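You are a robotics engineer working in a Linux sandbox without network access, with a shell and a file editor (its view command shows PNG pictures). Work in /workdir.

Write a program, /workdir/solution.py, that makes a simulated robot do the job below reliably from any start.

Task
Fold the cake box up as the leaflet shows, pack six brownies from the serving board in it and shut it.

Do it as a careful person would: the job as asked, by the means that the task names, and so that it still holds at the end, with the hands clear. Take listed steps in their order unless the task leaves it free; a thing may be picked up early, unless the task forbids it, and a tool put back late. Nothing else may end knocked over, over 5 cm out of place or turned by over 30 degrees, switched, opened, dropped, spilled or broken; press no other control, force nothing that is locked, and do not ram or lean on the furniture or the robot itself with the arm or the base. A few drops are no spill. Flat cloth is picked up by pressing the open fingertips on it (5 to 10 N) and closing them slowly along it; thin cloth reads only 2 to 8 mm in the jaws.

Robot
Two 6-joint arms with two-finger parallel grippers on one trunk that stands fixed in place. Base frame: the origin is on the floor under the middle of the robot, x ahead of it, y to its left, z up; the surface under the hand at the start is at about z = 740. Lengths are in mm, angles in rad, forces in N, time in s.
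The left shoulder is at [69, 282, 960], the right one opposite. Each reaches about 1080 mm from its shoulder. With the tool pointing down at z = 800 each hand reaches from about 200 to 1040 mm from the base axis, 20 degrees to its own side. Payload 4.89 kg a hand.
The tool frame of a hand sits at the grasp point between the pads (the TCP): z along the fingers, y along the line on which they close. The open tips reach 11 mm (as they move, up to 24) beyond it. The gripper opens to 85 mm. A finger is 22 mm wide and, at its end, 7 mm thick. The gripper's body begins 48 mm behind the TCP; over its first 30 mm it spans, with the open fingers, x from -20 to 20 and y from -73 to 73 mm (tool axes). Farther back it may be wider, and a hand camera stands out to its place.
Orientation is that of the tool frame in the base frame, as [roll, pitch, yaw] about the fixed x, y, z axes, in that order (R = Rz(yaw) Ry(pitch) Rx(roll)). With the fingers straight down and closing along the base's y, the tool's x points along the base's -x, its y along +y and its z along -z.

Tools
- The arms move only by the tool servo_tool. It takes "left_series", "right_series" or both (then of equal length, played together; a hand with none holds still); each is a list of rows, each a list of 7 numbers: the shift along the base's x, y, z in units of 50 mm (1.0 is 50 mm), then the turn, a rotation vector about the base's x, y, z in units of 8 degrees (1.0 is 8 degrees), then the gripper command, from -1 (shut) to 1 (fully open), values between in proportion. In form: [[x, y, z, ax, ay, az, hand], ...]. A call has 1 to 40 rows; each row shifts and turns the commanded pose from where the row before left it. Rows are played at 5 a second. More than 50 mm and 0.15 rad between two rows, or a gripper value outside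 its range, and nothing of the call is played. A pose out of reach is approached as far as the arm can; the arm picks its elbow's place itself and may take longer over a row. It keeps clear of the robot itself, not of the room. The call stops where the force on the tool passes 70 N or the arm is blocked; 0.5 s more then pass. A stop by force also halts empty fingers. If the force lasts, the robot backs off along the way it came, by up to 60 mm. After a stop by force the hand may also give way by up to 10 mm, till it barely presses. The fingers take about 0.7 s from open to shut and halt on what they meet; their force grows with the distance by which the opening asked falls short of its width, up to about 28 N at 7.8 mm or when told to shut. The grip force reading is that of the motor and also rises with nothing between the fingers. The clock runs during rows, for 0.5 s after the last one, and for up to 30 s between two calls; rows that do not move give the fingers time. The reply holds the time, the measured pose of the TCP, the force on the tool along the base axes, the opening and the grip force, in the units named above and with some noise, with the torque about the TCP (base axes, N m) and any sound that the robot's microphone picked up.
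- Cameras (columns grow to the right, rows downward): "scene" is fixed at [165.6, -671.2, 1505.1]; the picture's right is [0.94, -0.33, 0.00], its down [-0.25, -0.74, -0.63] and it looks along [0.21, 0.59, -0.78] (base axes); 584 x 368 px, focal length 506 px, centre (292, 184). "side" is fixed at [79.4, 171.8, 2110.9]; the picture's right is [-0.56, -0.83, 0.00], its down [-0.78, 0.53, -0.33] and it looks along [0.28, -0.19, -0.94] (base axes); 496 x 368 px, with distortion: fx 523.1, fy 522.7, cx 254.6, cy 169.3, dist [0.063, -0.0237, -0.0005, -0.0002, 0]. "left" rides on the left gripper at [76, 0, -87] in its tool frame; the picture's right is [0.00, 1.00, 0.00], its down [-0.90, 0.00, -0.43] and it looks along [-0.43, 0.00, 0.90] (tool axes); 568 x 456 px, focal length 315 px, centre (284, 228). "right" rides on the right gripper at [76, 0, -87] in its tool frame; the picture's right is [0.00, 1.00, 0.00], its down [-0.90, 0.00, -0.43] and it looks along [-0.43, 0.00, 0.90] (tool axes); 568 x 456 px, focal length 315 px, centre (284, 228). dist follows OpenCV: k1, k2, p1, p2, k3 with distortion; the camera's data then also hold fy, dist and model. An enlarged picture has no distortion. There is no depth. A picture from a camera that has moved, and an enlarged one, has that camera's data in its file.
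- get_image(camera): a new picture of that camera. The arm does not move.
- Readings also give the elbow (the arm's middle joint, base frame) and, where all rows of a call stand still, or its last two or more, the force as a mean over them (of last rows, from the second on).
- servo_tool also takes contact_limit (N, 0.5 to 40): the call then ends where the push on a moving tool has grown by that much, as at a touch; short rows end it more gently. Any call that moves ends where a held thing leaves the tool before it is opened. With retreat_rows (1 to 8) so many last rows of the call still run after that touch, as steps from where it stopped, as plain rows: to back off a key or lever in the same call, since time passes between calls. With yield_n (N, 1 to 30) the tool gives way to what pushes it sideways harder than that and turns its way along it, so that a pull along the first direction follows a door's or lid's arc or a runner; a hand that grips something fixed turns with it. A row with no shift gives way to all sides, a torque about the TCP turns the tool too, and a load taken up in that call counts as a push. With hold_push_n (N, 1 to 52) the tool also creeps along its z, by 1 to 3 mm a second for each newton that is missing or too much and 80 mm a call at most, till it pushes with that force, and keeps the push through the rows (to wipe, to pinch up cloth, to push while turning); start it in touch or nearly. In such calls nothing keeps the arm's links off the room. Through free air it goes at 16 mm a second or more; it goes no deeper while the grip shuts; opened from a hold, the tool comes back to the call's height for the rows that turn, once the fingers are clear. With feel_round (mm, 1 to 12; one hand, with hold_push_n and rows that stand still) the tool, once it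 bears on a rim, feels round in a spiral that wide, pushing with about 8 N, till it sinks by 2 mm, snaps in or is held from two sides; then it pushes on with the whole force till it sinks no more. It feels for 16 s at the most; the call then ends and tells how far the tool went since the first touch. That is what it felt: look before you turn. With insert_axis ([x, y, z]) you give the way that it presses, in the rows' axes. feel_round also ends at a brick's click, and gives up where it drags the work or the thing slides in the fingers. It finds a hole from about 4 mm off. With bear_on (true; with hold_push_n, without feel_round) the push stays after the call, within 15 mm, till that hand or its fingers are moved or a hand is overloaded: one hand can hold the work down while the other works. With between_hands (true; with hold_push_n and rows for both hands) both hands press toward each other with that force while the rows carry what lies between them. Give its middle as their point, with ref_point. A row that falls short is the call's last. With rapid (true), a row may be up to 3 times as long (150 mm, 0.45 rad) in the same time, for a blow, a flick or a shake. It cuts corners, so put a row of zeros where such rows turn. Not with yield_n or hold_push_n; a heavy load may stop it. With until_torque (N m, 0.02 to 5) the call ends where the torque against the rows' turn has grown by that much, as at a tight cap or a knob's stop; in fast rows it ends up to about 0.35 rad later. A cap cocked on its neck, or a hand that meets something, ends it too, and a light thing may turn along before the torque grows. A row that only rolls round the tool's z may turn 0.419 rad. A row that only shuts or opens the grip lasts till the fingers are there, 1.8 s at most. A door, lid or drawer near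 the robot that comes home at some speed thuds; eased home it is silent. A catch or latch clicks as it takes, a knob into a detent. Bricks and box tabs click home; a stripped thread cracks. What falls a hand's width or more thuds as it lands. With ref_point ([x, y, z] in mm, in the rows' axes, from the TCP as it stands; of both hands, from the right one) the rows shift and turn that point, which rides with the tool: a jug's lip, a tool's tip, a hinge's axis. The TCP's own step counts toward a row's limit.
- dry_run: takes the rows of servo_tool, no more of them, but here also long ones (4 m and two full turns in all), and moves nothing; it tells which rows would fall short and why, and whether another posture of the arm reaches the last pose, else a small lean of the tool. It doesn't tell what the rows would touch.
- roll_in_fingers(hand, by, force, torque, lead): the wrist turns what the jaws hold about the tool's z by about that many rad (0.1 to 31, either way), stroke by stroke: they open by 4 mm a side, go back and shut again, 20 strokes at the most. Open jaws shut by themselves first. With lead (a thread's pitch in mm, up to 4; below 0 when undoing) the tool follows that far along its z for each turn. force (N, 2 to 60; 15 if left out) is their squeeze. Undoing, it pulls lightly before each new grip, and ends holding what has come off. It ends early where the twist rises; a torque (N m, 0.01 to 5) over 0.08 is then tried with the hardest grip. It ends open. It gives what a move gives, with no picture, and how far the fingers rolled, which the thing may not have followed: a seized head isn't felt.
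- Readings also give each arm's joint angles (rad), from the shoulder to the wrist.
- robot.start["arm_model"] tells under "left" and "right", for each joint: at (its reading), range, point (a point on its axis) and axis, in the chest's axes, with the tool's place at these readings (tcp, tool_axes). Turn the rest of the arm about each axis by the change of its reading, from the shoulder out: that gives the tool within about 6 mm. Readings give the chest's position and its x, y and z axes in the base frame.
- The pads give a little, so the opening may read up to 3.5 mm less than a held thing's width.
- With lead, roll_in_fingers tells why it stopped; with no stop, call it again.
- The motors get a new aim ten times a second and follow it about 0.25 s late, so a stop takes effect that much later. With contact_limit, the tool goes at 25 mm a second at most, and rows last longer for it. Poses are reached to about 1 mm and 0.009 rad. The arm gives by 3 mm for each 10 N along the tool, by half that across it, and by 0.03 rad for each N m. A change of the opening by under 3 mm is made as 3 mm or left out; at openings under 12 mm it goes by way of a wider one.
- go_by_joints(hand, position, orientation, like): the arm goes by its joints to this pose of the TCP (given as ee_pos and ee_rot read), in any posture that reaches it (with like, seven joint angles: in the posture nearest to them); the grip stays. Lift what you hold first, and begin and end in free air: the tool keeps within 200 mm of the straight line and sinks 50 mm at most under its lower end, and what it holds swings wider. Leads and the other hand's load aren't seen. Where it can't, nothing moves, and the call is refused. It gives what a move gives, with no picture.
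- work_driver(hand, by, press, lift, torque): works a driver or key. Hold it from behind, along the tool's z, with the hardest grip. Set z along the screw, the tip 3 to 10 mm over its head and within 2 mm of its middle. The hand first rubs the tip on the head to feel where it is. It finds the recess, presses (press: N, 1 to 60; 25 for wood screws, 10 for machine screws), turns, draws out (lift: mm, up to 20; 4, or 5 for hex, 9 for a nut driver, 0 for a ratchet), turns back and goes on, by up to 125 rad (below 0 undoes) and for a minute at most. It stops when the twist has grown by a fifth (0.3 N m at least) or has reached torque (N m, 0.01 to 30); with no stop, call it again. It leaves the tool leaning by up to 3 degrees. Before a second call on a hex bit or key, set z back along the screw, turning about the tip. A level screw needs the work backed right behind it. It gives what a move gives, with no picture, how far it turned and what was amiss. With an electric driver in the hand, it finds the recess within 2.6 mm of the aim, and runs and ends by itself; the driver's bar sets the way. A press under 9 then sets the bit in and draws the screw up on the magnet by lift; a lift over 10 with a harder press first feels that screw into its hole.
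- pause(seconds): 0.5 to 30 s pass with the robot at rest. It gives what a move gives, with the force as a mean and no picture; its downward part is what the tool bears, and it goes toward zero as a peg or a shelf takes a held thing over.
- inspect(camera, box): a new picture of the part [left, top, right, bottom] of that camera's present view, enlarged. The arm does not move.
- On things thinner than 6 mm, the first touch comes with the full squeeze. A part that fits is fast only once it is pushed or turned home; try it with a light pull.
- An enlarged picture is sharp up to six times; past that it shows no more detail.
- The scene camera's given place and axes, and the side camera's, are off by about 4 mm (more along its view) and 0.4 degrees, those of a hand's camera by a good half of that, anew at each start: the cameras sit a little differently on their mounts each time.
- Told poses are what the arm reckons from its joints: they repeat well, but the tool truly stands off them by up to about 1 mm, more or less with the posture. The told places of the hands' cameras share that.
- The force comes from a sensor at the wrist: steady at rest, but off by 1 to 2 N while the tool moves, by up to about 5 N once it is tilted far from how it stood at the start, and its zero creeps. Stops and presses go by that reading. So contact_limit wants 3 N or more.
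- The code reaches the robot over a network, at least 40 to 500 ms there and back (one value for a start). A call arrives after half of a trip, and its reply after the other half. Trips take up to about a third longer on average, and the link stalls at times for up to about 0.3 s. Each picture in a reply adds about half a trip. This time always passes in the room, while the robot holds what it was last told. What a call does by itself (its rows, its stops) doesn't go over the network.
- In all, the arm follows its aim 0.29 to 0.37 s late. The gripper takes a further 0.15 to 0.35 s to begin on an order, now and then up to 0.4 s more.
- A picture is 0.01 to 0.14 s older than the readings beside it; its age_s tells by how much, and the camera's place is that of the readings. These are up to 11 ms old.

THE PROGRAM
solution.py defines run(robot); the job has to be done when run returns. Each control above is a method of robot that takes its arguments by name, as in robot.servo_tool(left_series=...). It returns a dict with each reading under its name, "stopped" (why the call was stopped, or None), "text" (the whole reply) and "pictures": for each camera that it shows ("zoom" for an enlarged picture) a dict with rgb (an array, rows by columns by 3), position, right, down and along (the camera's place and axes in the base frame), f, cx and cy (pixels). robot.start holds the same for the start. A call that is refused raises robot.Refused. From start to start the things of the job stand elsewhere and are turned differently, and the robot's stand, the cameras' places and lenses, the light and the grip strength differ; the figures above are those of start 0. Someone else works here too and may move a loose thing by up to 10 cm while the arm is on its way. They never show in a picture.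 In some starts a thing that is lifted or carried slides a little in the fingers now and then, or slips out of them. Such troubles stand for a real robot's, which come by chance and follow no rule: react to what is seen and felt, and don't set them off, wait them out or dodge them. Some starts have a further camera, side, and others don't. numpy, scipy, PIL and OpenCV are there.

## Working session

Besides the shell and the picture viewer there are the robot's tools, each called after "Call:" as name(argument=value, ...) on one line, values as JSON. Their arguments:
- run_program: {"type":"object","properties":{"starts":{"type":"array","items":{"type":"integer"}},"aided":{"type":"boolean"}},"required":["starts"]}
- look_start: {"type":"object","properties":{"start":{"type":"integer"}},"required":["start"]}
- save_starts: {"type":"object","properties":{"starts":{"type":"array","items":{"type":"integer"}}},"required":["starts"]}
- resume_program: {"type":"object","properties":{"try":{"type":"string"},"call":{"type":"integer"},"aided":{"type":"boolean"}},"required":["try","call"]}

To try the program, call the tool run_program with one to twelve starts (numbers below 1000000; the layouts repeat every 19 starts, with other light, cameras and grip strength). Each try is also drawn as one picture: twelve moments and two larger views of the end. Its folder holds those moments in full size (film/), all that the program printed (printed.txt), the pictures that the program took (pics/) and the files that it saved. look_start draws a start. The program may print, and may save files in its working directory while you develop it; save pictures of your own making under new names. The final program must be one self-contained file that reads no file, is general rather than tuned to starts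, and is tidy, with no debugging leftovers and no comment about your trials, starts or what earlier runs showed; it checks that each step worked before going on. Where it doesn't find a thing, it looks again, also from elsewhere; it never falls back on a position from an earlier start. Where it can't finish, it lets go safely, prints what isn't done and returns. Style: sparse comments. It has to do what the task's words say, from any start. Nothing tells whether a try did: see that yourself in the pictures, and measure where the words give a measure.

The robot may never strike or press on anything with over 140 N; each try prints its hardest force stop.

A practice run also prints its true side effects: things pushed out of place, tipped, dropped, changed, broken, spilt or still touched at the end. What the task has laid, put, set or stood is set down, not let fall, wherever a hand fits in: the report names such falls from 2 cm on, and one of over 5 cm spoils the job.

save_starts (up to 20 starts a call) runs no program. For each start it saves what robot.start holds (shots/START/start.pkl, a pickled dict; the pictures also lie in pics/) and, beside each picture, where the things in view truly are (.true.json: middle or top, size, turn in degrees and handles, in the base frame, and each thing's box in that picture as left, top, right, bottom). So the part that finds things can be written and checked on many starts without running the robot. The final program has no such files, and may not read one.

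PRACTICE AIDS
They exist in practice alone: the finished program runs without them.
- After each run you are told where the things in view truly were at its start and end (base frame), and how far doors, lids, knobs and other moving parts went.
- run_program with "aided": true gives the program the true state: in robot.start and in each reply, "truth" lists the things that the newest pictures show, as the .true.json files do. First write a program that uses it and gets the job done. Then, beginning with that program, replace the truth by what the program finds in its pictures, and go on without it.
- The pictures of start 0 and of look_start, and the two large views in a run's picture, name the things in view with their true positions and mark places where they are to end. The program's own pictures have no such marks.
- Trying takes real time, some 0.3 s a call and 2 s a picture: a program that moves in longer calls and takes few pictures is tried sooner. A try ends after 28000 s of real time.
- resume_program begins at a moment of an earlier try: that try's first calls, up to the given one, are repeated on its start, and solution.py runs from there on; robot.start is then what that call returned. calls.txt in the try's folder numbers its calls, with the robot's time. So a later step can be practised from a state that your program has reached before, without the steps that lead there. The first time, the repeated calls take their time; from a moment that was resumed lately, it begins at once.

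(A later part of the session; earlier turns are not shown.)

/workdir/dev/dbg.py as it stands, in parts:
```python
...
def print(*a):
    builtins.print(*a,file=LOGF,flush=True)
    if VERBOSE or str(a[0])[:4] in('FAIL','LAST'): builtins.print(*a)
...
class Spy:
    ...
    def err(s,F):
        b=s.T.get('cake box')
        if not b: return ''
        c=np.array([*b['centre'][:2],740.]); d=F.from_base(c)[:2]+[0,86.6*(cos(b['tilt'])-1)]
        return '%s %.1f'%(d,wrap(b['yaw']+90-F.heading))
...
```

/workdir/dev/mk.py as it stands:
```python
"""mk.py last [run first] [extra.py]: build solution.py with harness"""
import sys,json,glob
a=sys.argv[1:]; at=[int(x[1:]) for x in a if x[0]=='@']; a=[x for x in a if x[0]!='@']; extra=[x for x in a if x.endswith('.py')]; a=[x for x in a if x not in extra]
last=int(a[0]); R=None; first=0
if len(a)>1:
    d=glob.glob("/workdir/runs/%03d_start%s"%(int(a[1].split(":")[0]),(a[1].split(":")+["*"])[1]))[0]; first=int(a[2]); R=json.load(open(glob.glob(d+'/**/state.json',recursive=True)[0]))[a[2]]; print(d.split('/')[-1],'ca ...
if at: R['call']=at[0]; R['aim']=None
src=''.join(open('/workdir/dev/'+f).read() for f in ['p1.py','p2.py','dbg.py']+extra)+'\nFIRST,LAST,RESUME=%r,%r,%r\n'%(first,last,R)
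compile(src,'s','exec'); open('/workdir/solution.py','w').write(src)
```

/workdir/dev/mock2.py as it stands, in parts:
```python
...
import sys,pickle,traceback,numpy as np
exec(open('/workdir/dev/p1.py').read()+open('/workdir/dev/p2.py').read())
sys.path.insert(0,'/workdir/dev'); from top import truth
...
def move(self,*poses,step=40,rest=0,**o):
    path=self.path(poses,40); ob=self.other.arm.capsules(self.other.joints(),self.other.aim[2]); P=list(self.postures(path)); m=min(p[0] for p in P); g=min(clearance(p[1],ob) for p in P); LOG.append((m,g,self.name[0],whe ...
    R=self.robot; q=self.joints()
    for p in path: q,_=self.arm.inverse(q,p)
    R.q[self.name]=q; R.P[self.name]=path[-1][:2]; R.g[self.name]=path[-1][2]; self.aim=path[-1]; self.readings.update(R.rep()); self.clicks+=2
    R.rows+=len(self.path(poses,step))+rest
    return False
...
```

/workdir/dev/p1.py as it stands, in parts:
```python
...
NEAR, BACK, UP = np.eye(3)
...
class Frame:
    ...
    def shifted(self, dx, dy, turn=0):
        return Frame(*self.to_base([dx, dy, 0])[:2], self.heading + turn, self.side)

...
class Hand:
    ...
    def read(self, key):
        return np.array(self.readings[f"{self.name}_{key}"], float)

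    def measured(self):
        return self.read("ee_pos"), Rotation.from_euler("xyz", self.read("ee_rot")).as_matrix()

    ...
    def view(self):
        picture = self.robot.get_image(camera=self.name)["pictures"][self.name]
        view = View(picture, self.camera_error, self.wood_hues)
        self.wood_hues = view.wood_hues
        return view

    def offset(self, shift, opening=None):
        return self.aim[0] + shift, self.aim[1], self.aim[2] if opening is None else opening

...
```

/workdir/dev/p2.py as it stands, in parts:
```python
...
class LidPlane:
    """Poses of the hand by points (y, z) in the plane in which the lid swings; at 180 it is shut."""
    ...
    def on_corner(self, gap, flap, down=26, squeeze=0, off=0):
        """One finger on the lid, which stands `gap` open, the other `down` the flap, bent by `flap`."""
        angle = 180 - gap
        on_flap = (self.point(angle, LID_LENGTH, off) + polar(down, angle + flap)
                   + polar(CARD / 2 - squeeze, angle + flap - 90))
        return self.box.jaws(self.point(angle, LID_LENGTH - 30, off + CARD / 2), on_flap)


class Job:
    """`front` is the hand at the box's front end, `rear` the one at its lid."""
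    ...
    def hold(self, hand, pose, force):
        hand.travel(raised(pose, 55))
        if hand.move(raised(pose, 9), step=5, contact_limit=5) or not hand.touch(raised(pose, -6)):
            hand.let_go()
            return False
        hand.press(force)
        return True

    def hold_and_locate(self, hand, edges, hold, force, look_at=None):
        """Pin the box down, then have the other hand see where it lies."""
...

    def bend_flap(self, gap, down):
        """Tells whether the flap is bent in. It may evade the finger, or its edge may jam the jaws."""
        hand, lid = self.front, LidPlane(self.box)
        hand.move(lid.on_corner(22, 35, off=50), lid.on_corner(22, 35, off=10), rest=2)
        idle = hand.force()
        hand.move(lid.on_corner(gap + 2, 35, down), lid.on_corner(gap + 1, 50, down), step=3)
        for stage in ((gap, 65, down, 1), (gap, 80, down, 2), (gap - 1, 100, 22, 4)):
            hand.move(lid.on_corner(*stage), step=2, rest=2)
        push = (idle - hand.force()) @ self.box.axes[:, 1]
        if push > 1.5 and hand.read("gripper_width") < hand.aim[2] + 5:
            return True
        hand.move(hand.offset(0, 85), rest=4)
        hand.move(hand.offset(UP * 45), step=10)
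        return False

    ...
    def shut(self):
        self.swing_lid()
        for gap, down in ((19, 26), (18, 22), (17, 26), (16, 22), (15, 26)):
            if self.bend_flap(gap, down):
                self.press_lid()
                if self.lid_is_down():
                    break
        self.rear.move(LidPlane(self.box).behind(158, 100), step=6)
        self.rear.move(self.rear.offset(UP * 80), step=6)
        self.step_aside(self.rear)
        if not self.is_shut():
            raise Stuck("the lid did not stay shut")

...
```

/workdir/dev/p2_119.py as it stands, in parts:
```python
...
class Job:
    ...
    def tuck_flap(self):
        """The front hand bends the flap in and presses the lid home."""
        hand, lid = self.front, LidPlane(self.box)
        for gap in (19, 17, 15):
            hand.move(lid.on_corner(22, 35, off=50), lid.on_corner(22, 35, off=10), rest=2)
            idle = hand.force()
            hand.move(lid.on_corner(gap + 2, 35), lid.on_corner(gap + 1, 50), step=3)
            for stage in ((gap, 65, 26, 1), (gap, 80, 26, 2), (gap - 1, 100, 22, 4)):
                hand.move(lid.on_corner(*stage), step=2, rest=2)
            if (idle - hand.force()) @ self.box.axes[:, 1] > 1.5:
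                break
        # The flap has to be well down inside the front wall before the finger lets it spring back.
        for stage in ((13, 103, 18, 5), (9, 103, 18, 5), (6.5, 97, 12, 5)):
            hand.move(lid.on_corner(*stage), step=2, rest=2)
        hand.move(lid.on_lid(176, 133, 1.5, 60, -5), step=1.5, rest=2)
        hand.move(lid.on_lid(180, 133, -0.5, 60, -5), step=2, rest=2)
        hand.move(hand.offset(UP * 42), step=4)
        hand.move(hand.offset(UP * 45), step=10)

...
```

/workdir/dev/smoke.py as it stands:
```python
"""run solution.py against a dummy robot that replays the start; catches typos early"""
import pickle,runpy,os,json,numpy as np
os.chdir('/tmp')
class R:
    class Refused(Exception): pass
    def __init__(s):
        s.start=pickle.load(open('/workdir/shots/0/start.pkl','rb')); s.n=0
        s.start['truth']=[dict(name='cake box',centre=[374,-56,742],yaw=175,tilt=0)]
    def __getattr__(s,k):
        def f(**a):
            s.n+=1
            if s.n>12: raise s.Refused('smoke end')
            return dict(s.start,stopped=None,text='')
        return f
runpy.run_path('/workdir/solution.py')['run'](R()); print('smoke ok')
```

```bash
cd /workdir; cat $(ls -d runs/* | tail -1)/log.txt
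```

```text
width 47.6 32.852065275932425
    339 l [  0.4 -57.3 103.1] w+0 [ 0. -0.  1.] g23 f53
    341 l [ -0.3 -60.9  83.8] w-0 [ 0. -1.  1.] g19 f57
    342 l [ -0.2 -60.3  79.6] w+1 [ 1. -1.  1.] g18 f68
    343 l [  0.4 -57.4  77.2] w+1 [-0. -3.  2.] g18 f83
    344 l [  0.1 -54.1  74.3] w+1 [ 0. -4.  2.] g17 f105
    346 l [  0.2 -54.3  66. ] w+1 [ 1. -4.  3.] g14 f113
    347 l [  0.2 -56.2  55.9] w+1 [ 1. -2.  2.] g10 f113
    348 l [  0.4 -57.6  52.8] w+2 [-0. -3.  2.] g8 f108
    349 l [  0.8 -74.4  48.5] w+0 [-0.  1.  1.] g5 f88
    350 l [  0.8 -74.8  37.4] w+0 [ 1. -0.  2.] g0 f86
    351 l [  0.5 -74.7  78.5] w+0 [ 0.  1. -1.] g0 f86
    352 l [  0.5 -74.8 123.2] w+0 [-0. -0. -0.] g0 f86
    356 r [-0.5 65.1 44.2] w+0 [ 1. -1.  0.] g0 f86
    357 r [  0.1  65.2 123.5] w+0 [ 0. -1. -0.] g0 f86
LAST 7 shutting the box call 364 t891 bw=87 fw=89 inw=88 lidflap=86 Rbe=89 Rfe=90 wtop=91
```

```bash
cd /workdir; grep -h "DONE [56]\|LAST [56]" runs/*/log.txt 2>/dev/null | grep -o "lidflap=[-0-9]*" | sort | uniq -c | sort -k2 -t= -n | tr '\n' ' '; echo; grep -h "panel" runs/0[89]*/log.txt runs/1*/log.txt 2>/dev/null | grep -o "lidflap=[-0-9]*" | sort | uniq -c | tr '\n' ' '; echo; grep -n "on_corner" dev/p2_064.py dev/p2_075.py dev/p2_084.py | head -20
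```

```text
      2 lidflap=47       2 lidflap=48       3 lidflap=50       1 lidflap=51       6 lidflap=52 
      1 lidflap=45       1 lidflap=46       4 lidflap=47       9 lidflap=48       3 lidflap=49       5 lidflap=50       3 lidflap=51       4 lidflap=52       1 lidflap=53       3 lidflap=54 
dev/p2_064.py:499:        def on_corner(gap, flap, squeeze=0, off=0):
dev/p2_064.py:518:        front.move(on_corner(22, 35, 0, 50), on_corner(22, 35, 0, 10), rest=2)
dev/p2_064.py:519:        front.move(on_corner(21, 35), on_corner(20, 50), step=3)
dev/p2_064.py:521:            front.move(on_corner(*pose), step=2, rest=2)
dev/p2_075.py:506:        def on_corner(gap, flap, squeeze=0, off=0):
dev/p2_075.py:525:        front.move(on_corner(22, 35, 0, 50), on_corner(22, 35, 0, 10), rest=2)
dev/p2_075.py:526:        front.move(on_corner(21, 35), on_corner(20, 50), step=3)
dev/p2_075.py:528:            front.move(on_corner(*pose), step=2, rest=2)
dev/p2_084.py:526:        def on_corner(gap, flap, squeeze=0, off=0):
dev/p2_084.py:545:        front.move(on_corner(22, 35, 0, 50), on_corner(22, 35, 0, 10), rest=2)
dev/p2_084.py:546:        front.move(on_corner(21, 35), on_corner(20, 50), step=3)
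dev/p2_084.py:548:            front.move(on_corner(*pose), step=2, rest=2)
```

```bash
cd /workdir; cat > dev/x_a.py <<'E'
def _shut(j):
    hand=j.front; j.rear.aim=(*j.rear.measured(),68)
    j.box=j.box.shifted(-0.3,-0.3); hand.aim=LidPlane(j.box).on_corner(22,35,off=10); hand.view()
    def st():
        A={k[9:]:v['now'] for k,v in j.robot.T.items() if 'now' in v}
        return 'g%.0f f%.0f w%+.0f'%(180-A['back wall']-A['lid'],A['lid flap'],hand.read('gripper_width')-hand.aim[2])
    for down,dy in [(26,-4),(23,-4),(26,-6),(23,-6),(26,-8),(23,-8),(23,0),(23,3),(26,3),(23,6),(26,6),(20,0),(20,3),(26,-5),(26,-2),(26,0)]:
        lid=LidPlane(j.box.shifted(0,dy)); gap=19; out=[]
        hand.move(lid.on_corner(22,35,down,off=40), lid.on_corner(22,35,down,off=10), rest=2); out.append(st())
        hand.move(lid.on_corner(gap+2,35,down), lid.on_corner(gap+1,50,down), step=3); out.append(st())
        for stage in ((gap,65,down,1),(gap,80,down,2)):
            hand.move(lid.on_corner(*stage),step=2,rest=2); out.append(st())
        print(down,dy,' | '.join(out),j.robot.err(j.box))
        hand.move(hand.offset(0,85),rest=4); hand.move(hand.offset(UP*45),step=15)
Job.shut=_shut
E
python dev/mk.py 7 122:8098 7 @329 x_a.py
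```

```text
122_start8098 call 319
```

Call:
resume_program(try="122_start8098", call=329, aided=true)

```text
start 8098: the program ran to its end; ended at 1013 s after 98 calls; force stops 0; side effects: brownie box lid is still touched; picture: runs/133_start8098/film.png
truly, at the start (base frame, mm): cake box middle [506.0, -78.0, 741.0], turned 174.0 degrees; brownie middle [724.0, 91.0, 759.0], turned -87.0 degrees; cake box inside top [506.0, -79.0, 743.0], turned 174.0 degrees; brownie middle [760.0, -195.0, 759.0], turned -81.0 degrees; brownie middle [735.0, 20.0, 759.0], turned -82.0 degrees; brownie middle [713.0, 162.0, 759.0], turned -80.0 degrees; brownie middle [738.0, -52.0, 759.0], turned -78.0 degrees; brownie middle [749.0, -124.0, 759.0], turned -85.0 degrees; cake box left lid wing middle [577.0, -295.0, 741.0], turned to 0.0 degrees (shut 90.0, open 0.0); cake box lid middle [486.0, -284.0, 741.0], turned to 0.0 degrees (shut 90.0, open 0.0); cake box back wall middle [496.0, -183.0, 741.0], turned to -0.0 degrees (shut 90.0, open 0.0); cake box left back ear middle [596.0, -192.0, 741.0], turned to 0.0 degrees (shut 90.0, open 0.0); cake box lid flap middle [476.0, -380.0, 741.0], turned to 0.0 degrees (shut 90.0, open 0.0); cake box right lid wing middle [394.0, -277.0, 741.0], turned to 0.0 degrees (shut 90.0, open 0.0); cake box inner wall middle [521.0, 73.0, 741.0], turned to 0.0 degrees (shut 90.0, open 0.0); cake box right back ear middle [395.0, -173.0, 741.0], turned to 0.0 degrees (shut 90.0, open 0.0)
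truly, at the end (base frame, mm): cake box middle [541.0, -26.0, 741.0], turned -171.0 degrees; cake box back wall middle [556.0, -113.0, 761.0], turned to 86.2 degrees (shut 90.0, open 0.0); cake box lid flap middle [529.0, 48.0, 834.0], turned to 52.3 degrees (shut 90.0, open 0.0); cake box lid middle [544.0, -39.0, 811.0], turned to 71.9 degrees (shut 90.0, open 0.0); cake box right back ear middle [496.0, -118.0, 761.0], turned to 89.2 degrees (shut 90.0, open 0.0); cake box right lid wing middle [467.0, -44.0, 798.0], turned to 92.8 degrees (shut 90.0, open 0.0); cake box wall top middle [528.0, 56.0, 780.0], turned to 90.9 degrees (shut 90.0, open 0.0); cake box right side middle [461.0, -40.0, 761.0], turned to 89.0 degrees (shut 90.0, open 0.0); cake box inner wall middle [528.0, 52.0, 761.0], turned to 88.1 degrees (shut 90.0, open 0.0); cake box front wall middle [527.0, 60.0, 761.0], turned to 89.2 degrees (shut 90.0, open 0.0); cake box right front ear middle [471.0, 47.0, 761.0], turned to 89.5 degrees (shut 90.0, open 0.0); serving board middle [739.0, -16.0, 744.0], turned -83.0 degrees; leaflet middle [970.0, -71.0, 873.0], turned -81.0 degrees
truly, parts that move: cake box left lid wing turns from 90 (shut) to 0 (open) degrees: 0 at the start, 0 to 0 on the way, 0 at the end; cake box lid turns from 90 (shut) to 0 (open) degrees: 0 at the start, 0 to 78 on the way, 71.9 at the end; cake box back wall turns from 90 (shut) to 0 (open) degrees: -0 at the start, -0 to 90.6 on the way, 86.2 at the end; cake box left back ear turns from 90 (shut) to 0 (open) degrees: 0 at the start, 0 to 0 on the way, 0 at the end; cake box lid flap turns from 90 (shut) to 0 (open) degrees: 0 at the start, 0 to 89.5 on the way, 52.3 at the end; cake box right lid wing turns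 from 90 (shut) to 0 (open) degrees: 0 at the start, 0 to 93.3 on the way, 92.8 at the end; cake box inner wall turns from 90 (shut) to 0 (open) degrees: 0 at the start, 0 to 88.1 on the way, 88.1 at the end; cake box right back ear turns from 90 (shut) to 0 (open) degrees: 0 at the start, 0 to 90 on the way, 89.2 at the end
LAST 7 shutting the box call 427 t1014 bw=86 fw=89 inw=88 lid=72 lidflap=52 Rbe=89 Rfe=90 Rlidwg=93 Rs=89 wtop=91
```

```bash
cd /workdir; cat $(ls -d runs/* | tail -1)/log.txt
```

```text
26 -4 g23 f52 w+0 | g20 f52 w-0 | g18 f58 w-0 | g18 f70 w+2 [-1.8 -0.8] 0.1
23 -4 g22 f52 w+1 | g20 f52 w-0 | g19 f57 w+1 | g19 f72 w+1 [-1.8 -0.8] 0.1
26 -6 g22 f52 w-0 | g19 f52 w-1 | g18 f56 w+0 | g18 f69 w+0 [-1.8 -0.8] 0.1
23 -6 g22 f52 w-0 | g19 f52 w-1 | g18 f53 w-0 | g18 f68 w-1 [-1.8 -0.8] 0.1
26 -8 g22 f52 w+0 | g19 f52 w-1 | g18 f54 w+0 | g18 f65 w+0 [-1.8 -0.8] 0.1
23 -8 g22 f52 w+0 | g19 f52 w-1 | g18 f52 w-0 | g17 f64 w-0 [-1.8 -0.8] 0.1
23 0 g22 f52 w+0 | g20 f52 w-1 | g18 f63 w+0 | g18 f78 w+1 [-1.8 -0.8] 0.1
23 3 g22 f52 w+1 | g20 f55 w-0 | g18 f67 w+1 | g18 f81 w+1 [-2.  -1.8] 0.1
26 3 g22 f52 w+0 | g20 f53 w-0 | g18 f66 w+1 | g18 f83 w+0 [-2.  -1.8] 0.1
23 6 g22 f52 w+1 | g20 f58 w-0 | g18 f72 w+1 | g18 f90 w+1 [-2.  -1.8] 0.1
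26 6 g22 f52 w+0 | g20 f57 w-0 | g18 f70 w+1 | g18 f89 w+0 [-2.  -1.8] 0.1
20 0 g22 f52 w+0 | g19 f52 w-1 | g18 f61 w-0 | g17 f75 w+0 [-1. -2.] 0.1
20 3 g22 f52 w-0 | g20 f56 w-1 | g18 f66 w+0 | g18 f83 w+1 [-1. -2.] 0.1
26 -5 g22 f52 w+0 | g19 f52 w-0 | g18 f58 w+0 | g17 f70 w+0 [-1. -2.] 1.1
26 -2 g22 f52 w+0 | g19 f52 w-0 | g18 f60 w+0 | g18 f75 w-1 [-1. -2.] 0.1
26 0 g22 f52 w-0 | g19 f52 w-1 | g18 f62 w+0 | g18 f80 w-0 [-1. -2.] 0.1
LAST 7 shutting the box call 427 t1014 bw=86 fw=89 inw=88 lid=72 lidflap=52 Rbe=89 Rfe=90 Rlidwg=93 Rs=89 wtop=91
```

```bash
cd /workdir; python - <<'E'
s=open('dev/p2.py').read()
s=s.replace('def bend_flap(self, gap, down):','def bend_flap(self, gap):')
s=s.replace('lid.on_corner(gap + 2, 35, down), lid.on_corner(gap + 1, 50, down)','lid.on_corner(gap + 2, 35), lid.on_corner(gap + 1, 50)')
s=s.replace('((gap, 65, down, 1), (gap, 80, down, 2), (gap - 1, 100, 22, 4))','((gap, 65, 26, 1), (gap, 80, 26, 2), (gap - 1, 100, 22, 4))')
s=s.replace('''        for gap, down in ((19, 26), (18, 22), (17, 26), (16, 22), (15, 26)):
            if self.bend_flap(gap, down):''','''        for gap in (19, 18, 17, 16, 15):
            if self.bend_flap(gap):''')
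s=s.replace('''            return True
        hand.move(hand.offset(0, 85), rest=4)''','''            return True
        # Open wide, or the finger would hook the flap on its way up.
        hand.move(hand.offset(0, 85), rest=4)''')
open('dev/p2.py','w').write(s)
E
diff dev/p2_119.py dev/p2.py; cat dev/p1.py dev/p2.py > solution.py; cp solution.py dev/sol_134.py; awk 'length>110' solution.py | wc -l; python dev/smoke.py 2>&1 | tail -3; python -m pyflakes solution.py 2>&1 | head -3
```

```text
656,657c656,672
<     def tuck_flap(self):
<         """The front hand bends the flap in and presses the lid home."""
---
>     def bend_flap(self, gap):
>         """Tells whether the flap is bent in. It may evade the finger, or its edge may jam the jaws."""
>         hand, lid = self.front, LidPlane(self.box)
>         hand.move(lid.on_corner(22, 35, off=50), lid.on_corner(22, 35, off=10), rest=2)
>         idle = hand.force()
>         hand.move(lid.on_corner(gap + 2, 35), lid.on_corner(gap + 1, 50), step=3)
>         for stage in ((gap, 65, 26, 1), (gap, 80, 26, 2), (gap - 1, 100, 22, 4)):
>             hand.move(lid.on_corner(*stage), step=2, rest=2)
>         push = (idle - hand.force()) @ self.box.axes[:, 1]
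>         if push > 1.5 and hand.read("gripper_width") < hand.aim[2] + 5:
>             return True
>         # Open wide, or the finger would hook the flap on its way up.
>         hand.move(hand.offset(0, 85), rest=4)
>         hand.move(hand.offset(UP * 45), step=10)
>         return False
> 
>     def press_lid(self):
659,666d673
<         for gap in (19, 17, 15):
<             hand.move(lid.on_corner(22, 35, off=50), lid.on_corner(22, 35, off=10), rest=2)
<             idle = hand.force()
<             hand.move(lid.on_corner(gap + 2, 35), lid.on_corner(gap + 1, 50), step=3)
<             for stage in ((gap, 65, 26, 1), (gap, 80, 26, 2), (gap - 1, 100, 22, 4)):
<                 hand.move(lid.on_corner(*stage), step=2, rest=2)
<             if (idle - hand.force()) @ self.box.axes[:, 1] > 1.5:
<                 break
685,688c692,696
<         for _ in range(3):
<             self.tuck_flap()
<             if self.lid_is_down():
<                 break
---
>         for gap in (19, 18, 17, 16, 15):
>             if self.bend_flap(gap):
>                 self.press_lid()
>                 if self.lid_is_down():
>                     break
0
Stopped, as smoke end. Not done: finding the things, folding the sides, folding the ears, rolling the front wall, folding the back wall, folding the lid's wings and flap, packing the brownies, shutting the box.
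smoke ok
python3.13: No module named pyflakes
```

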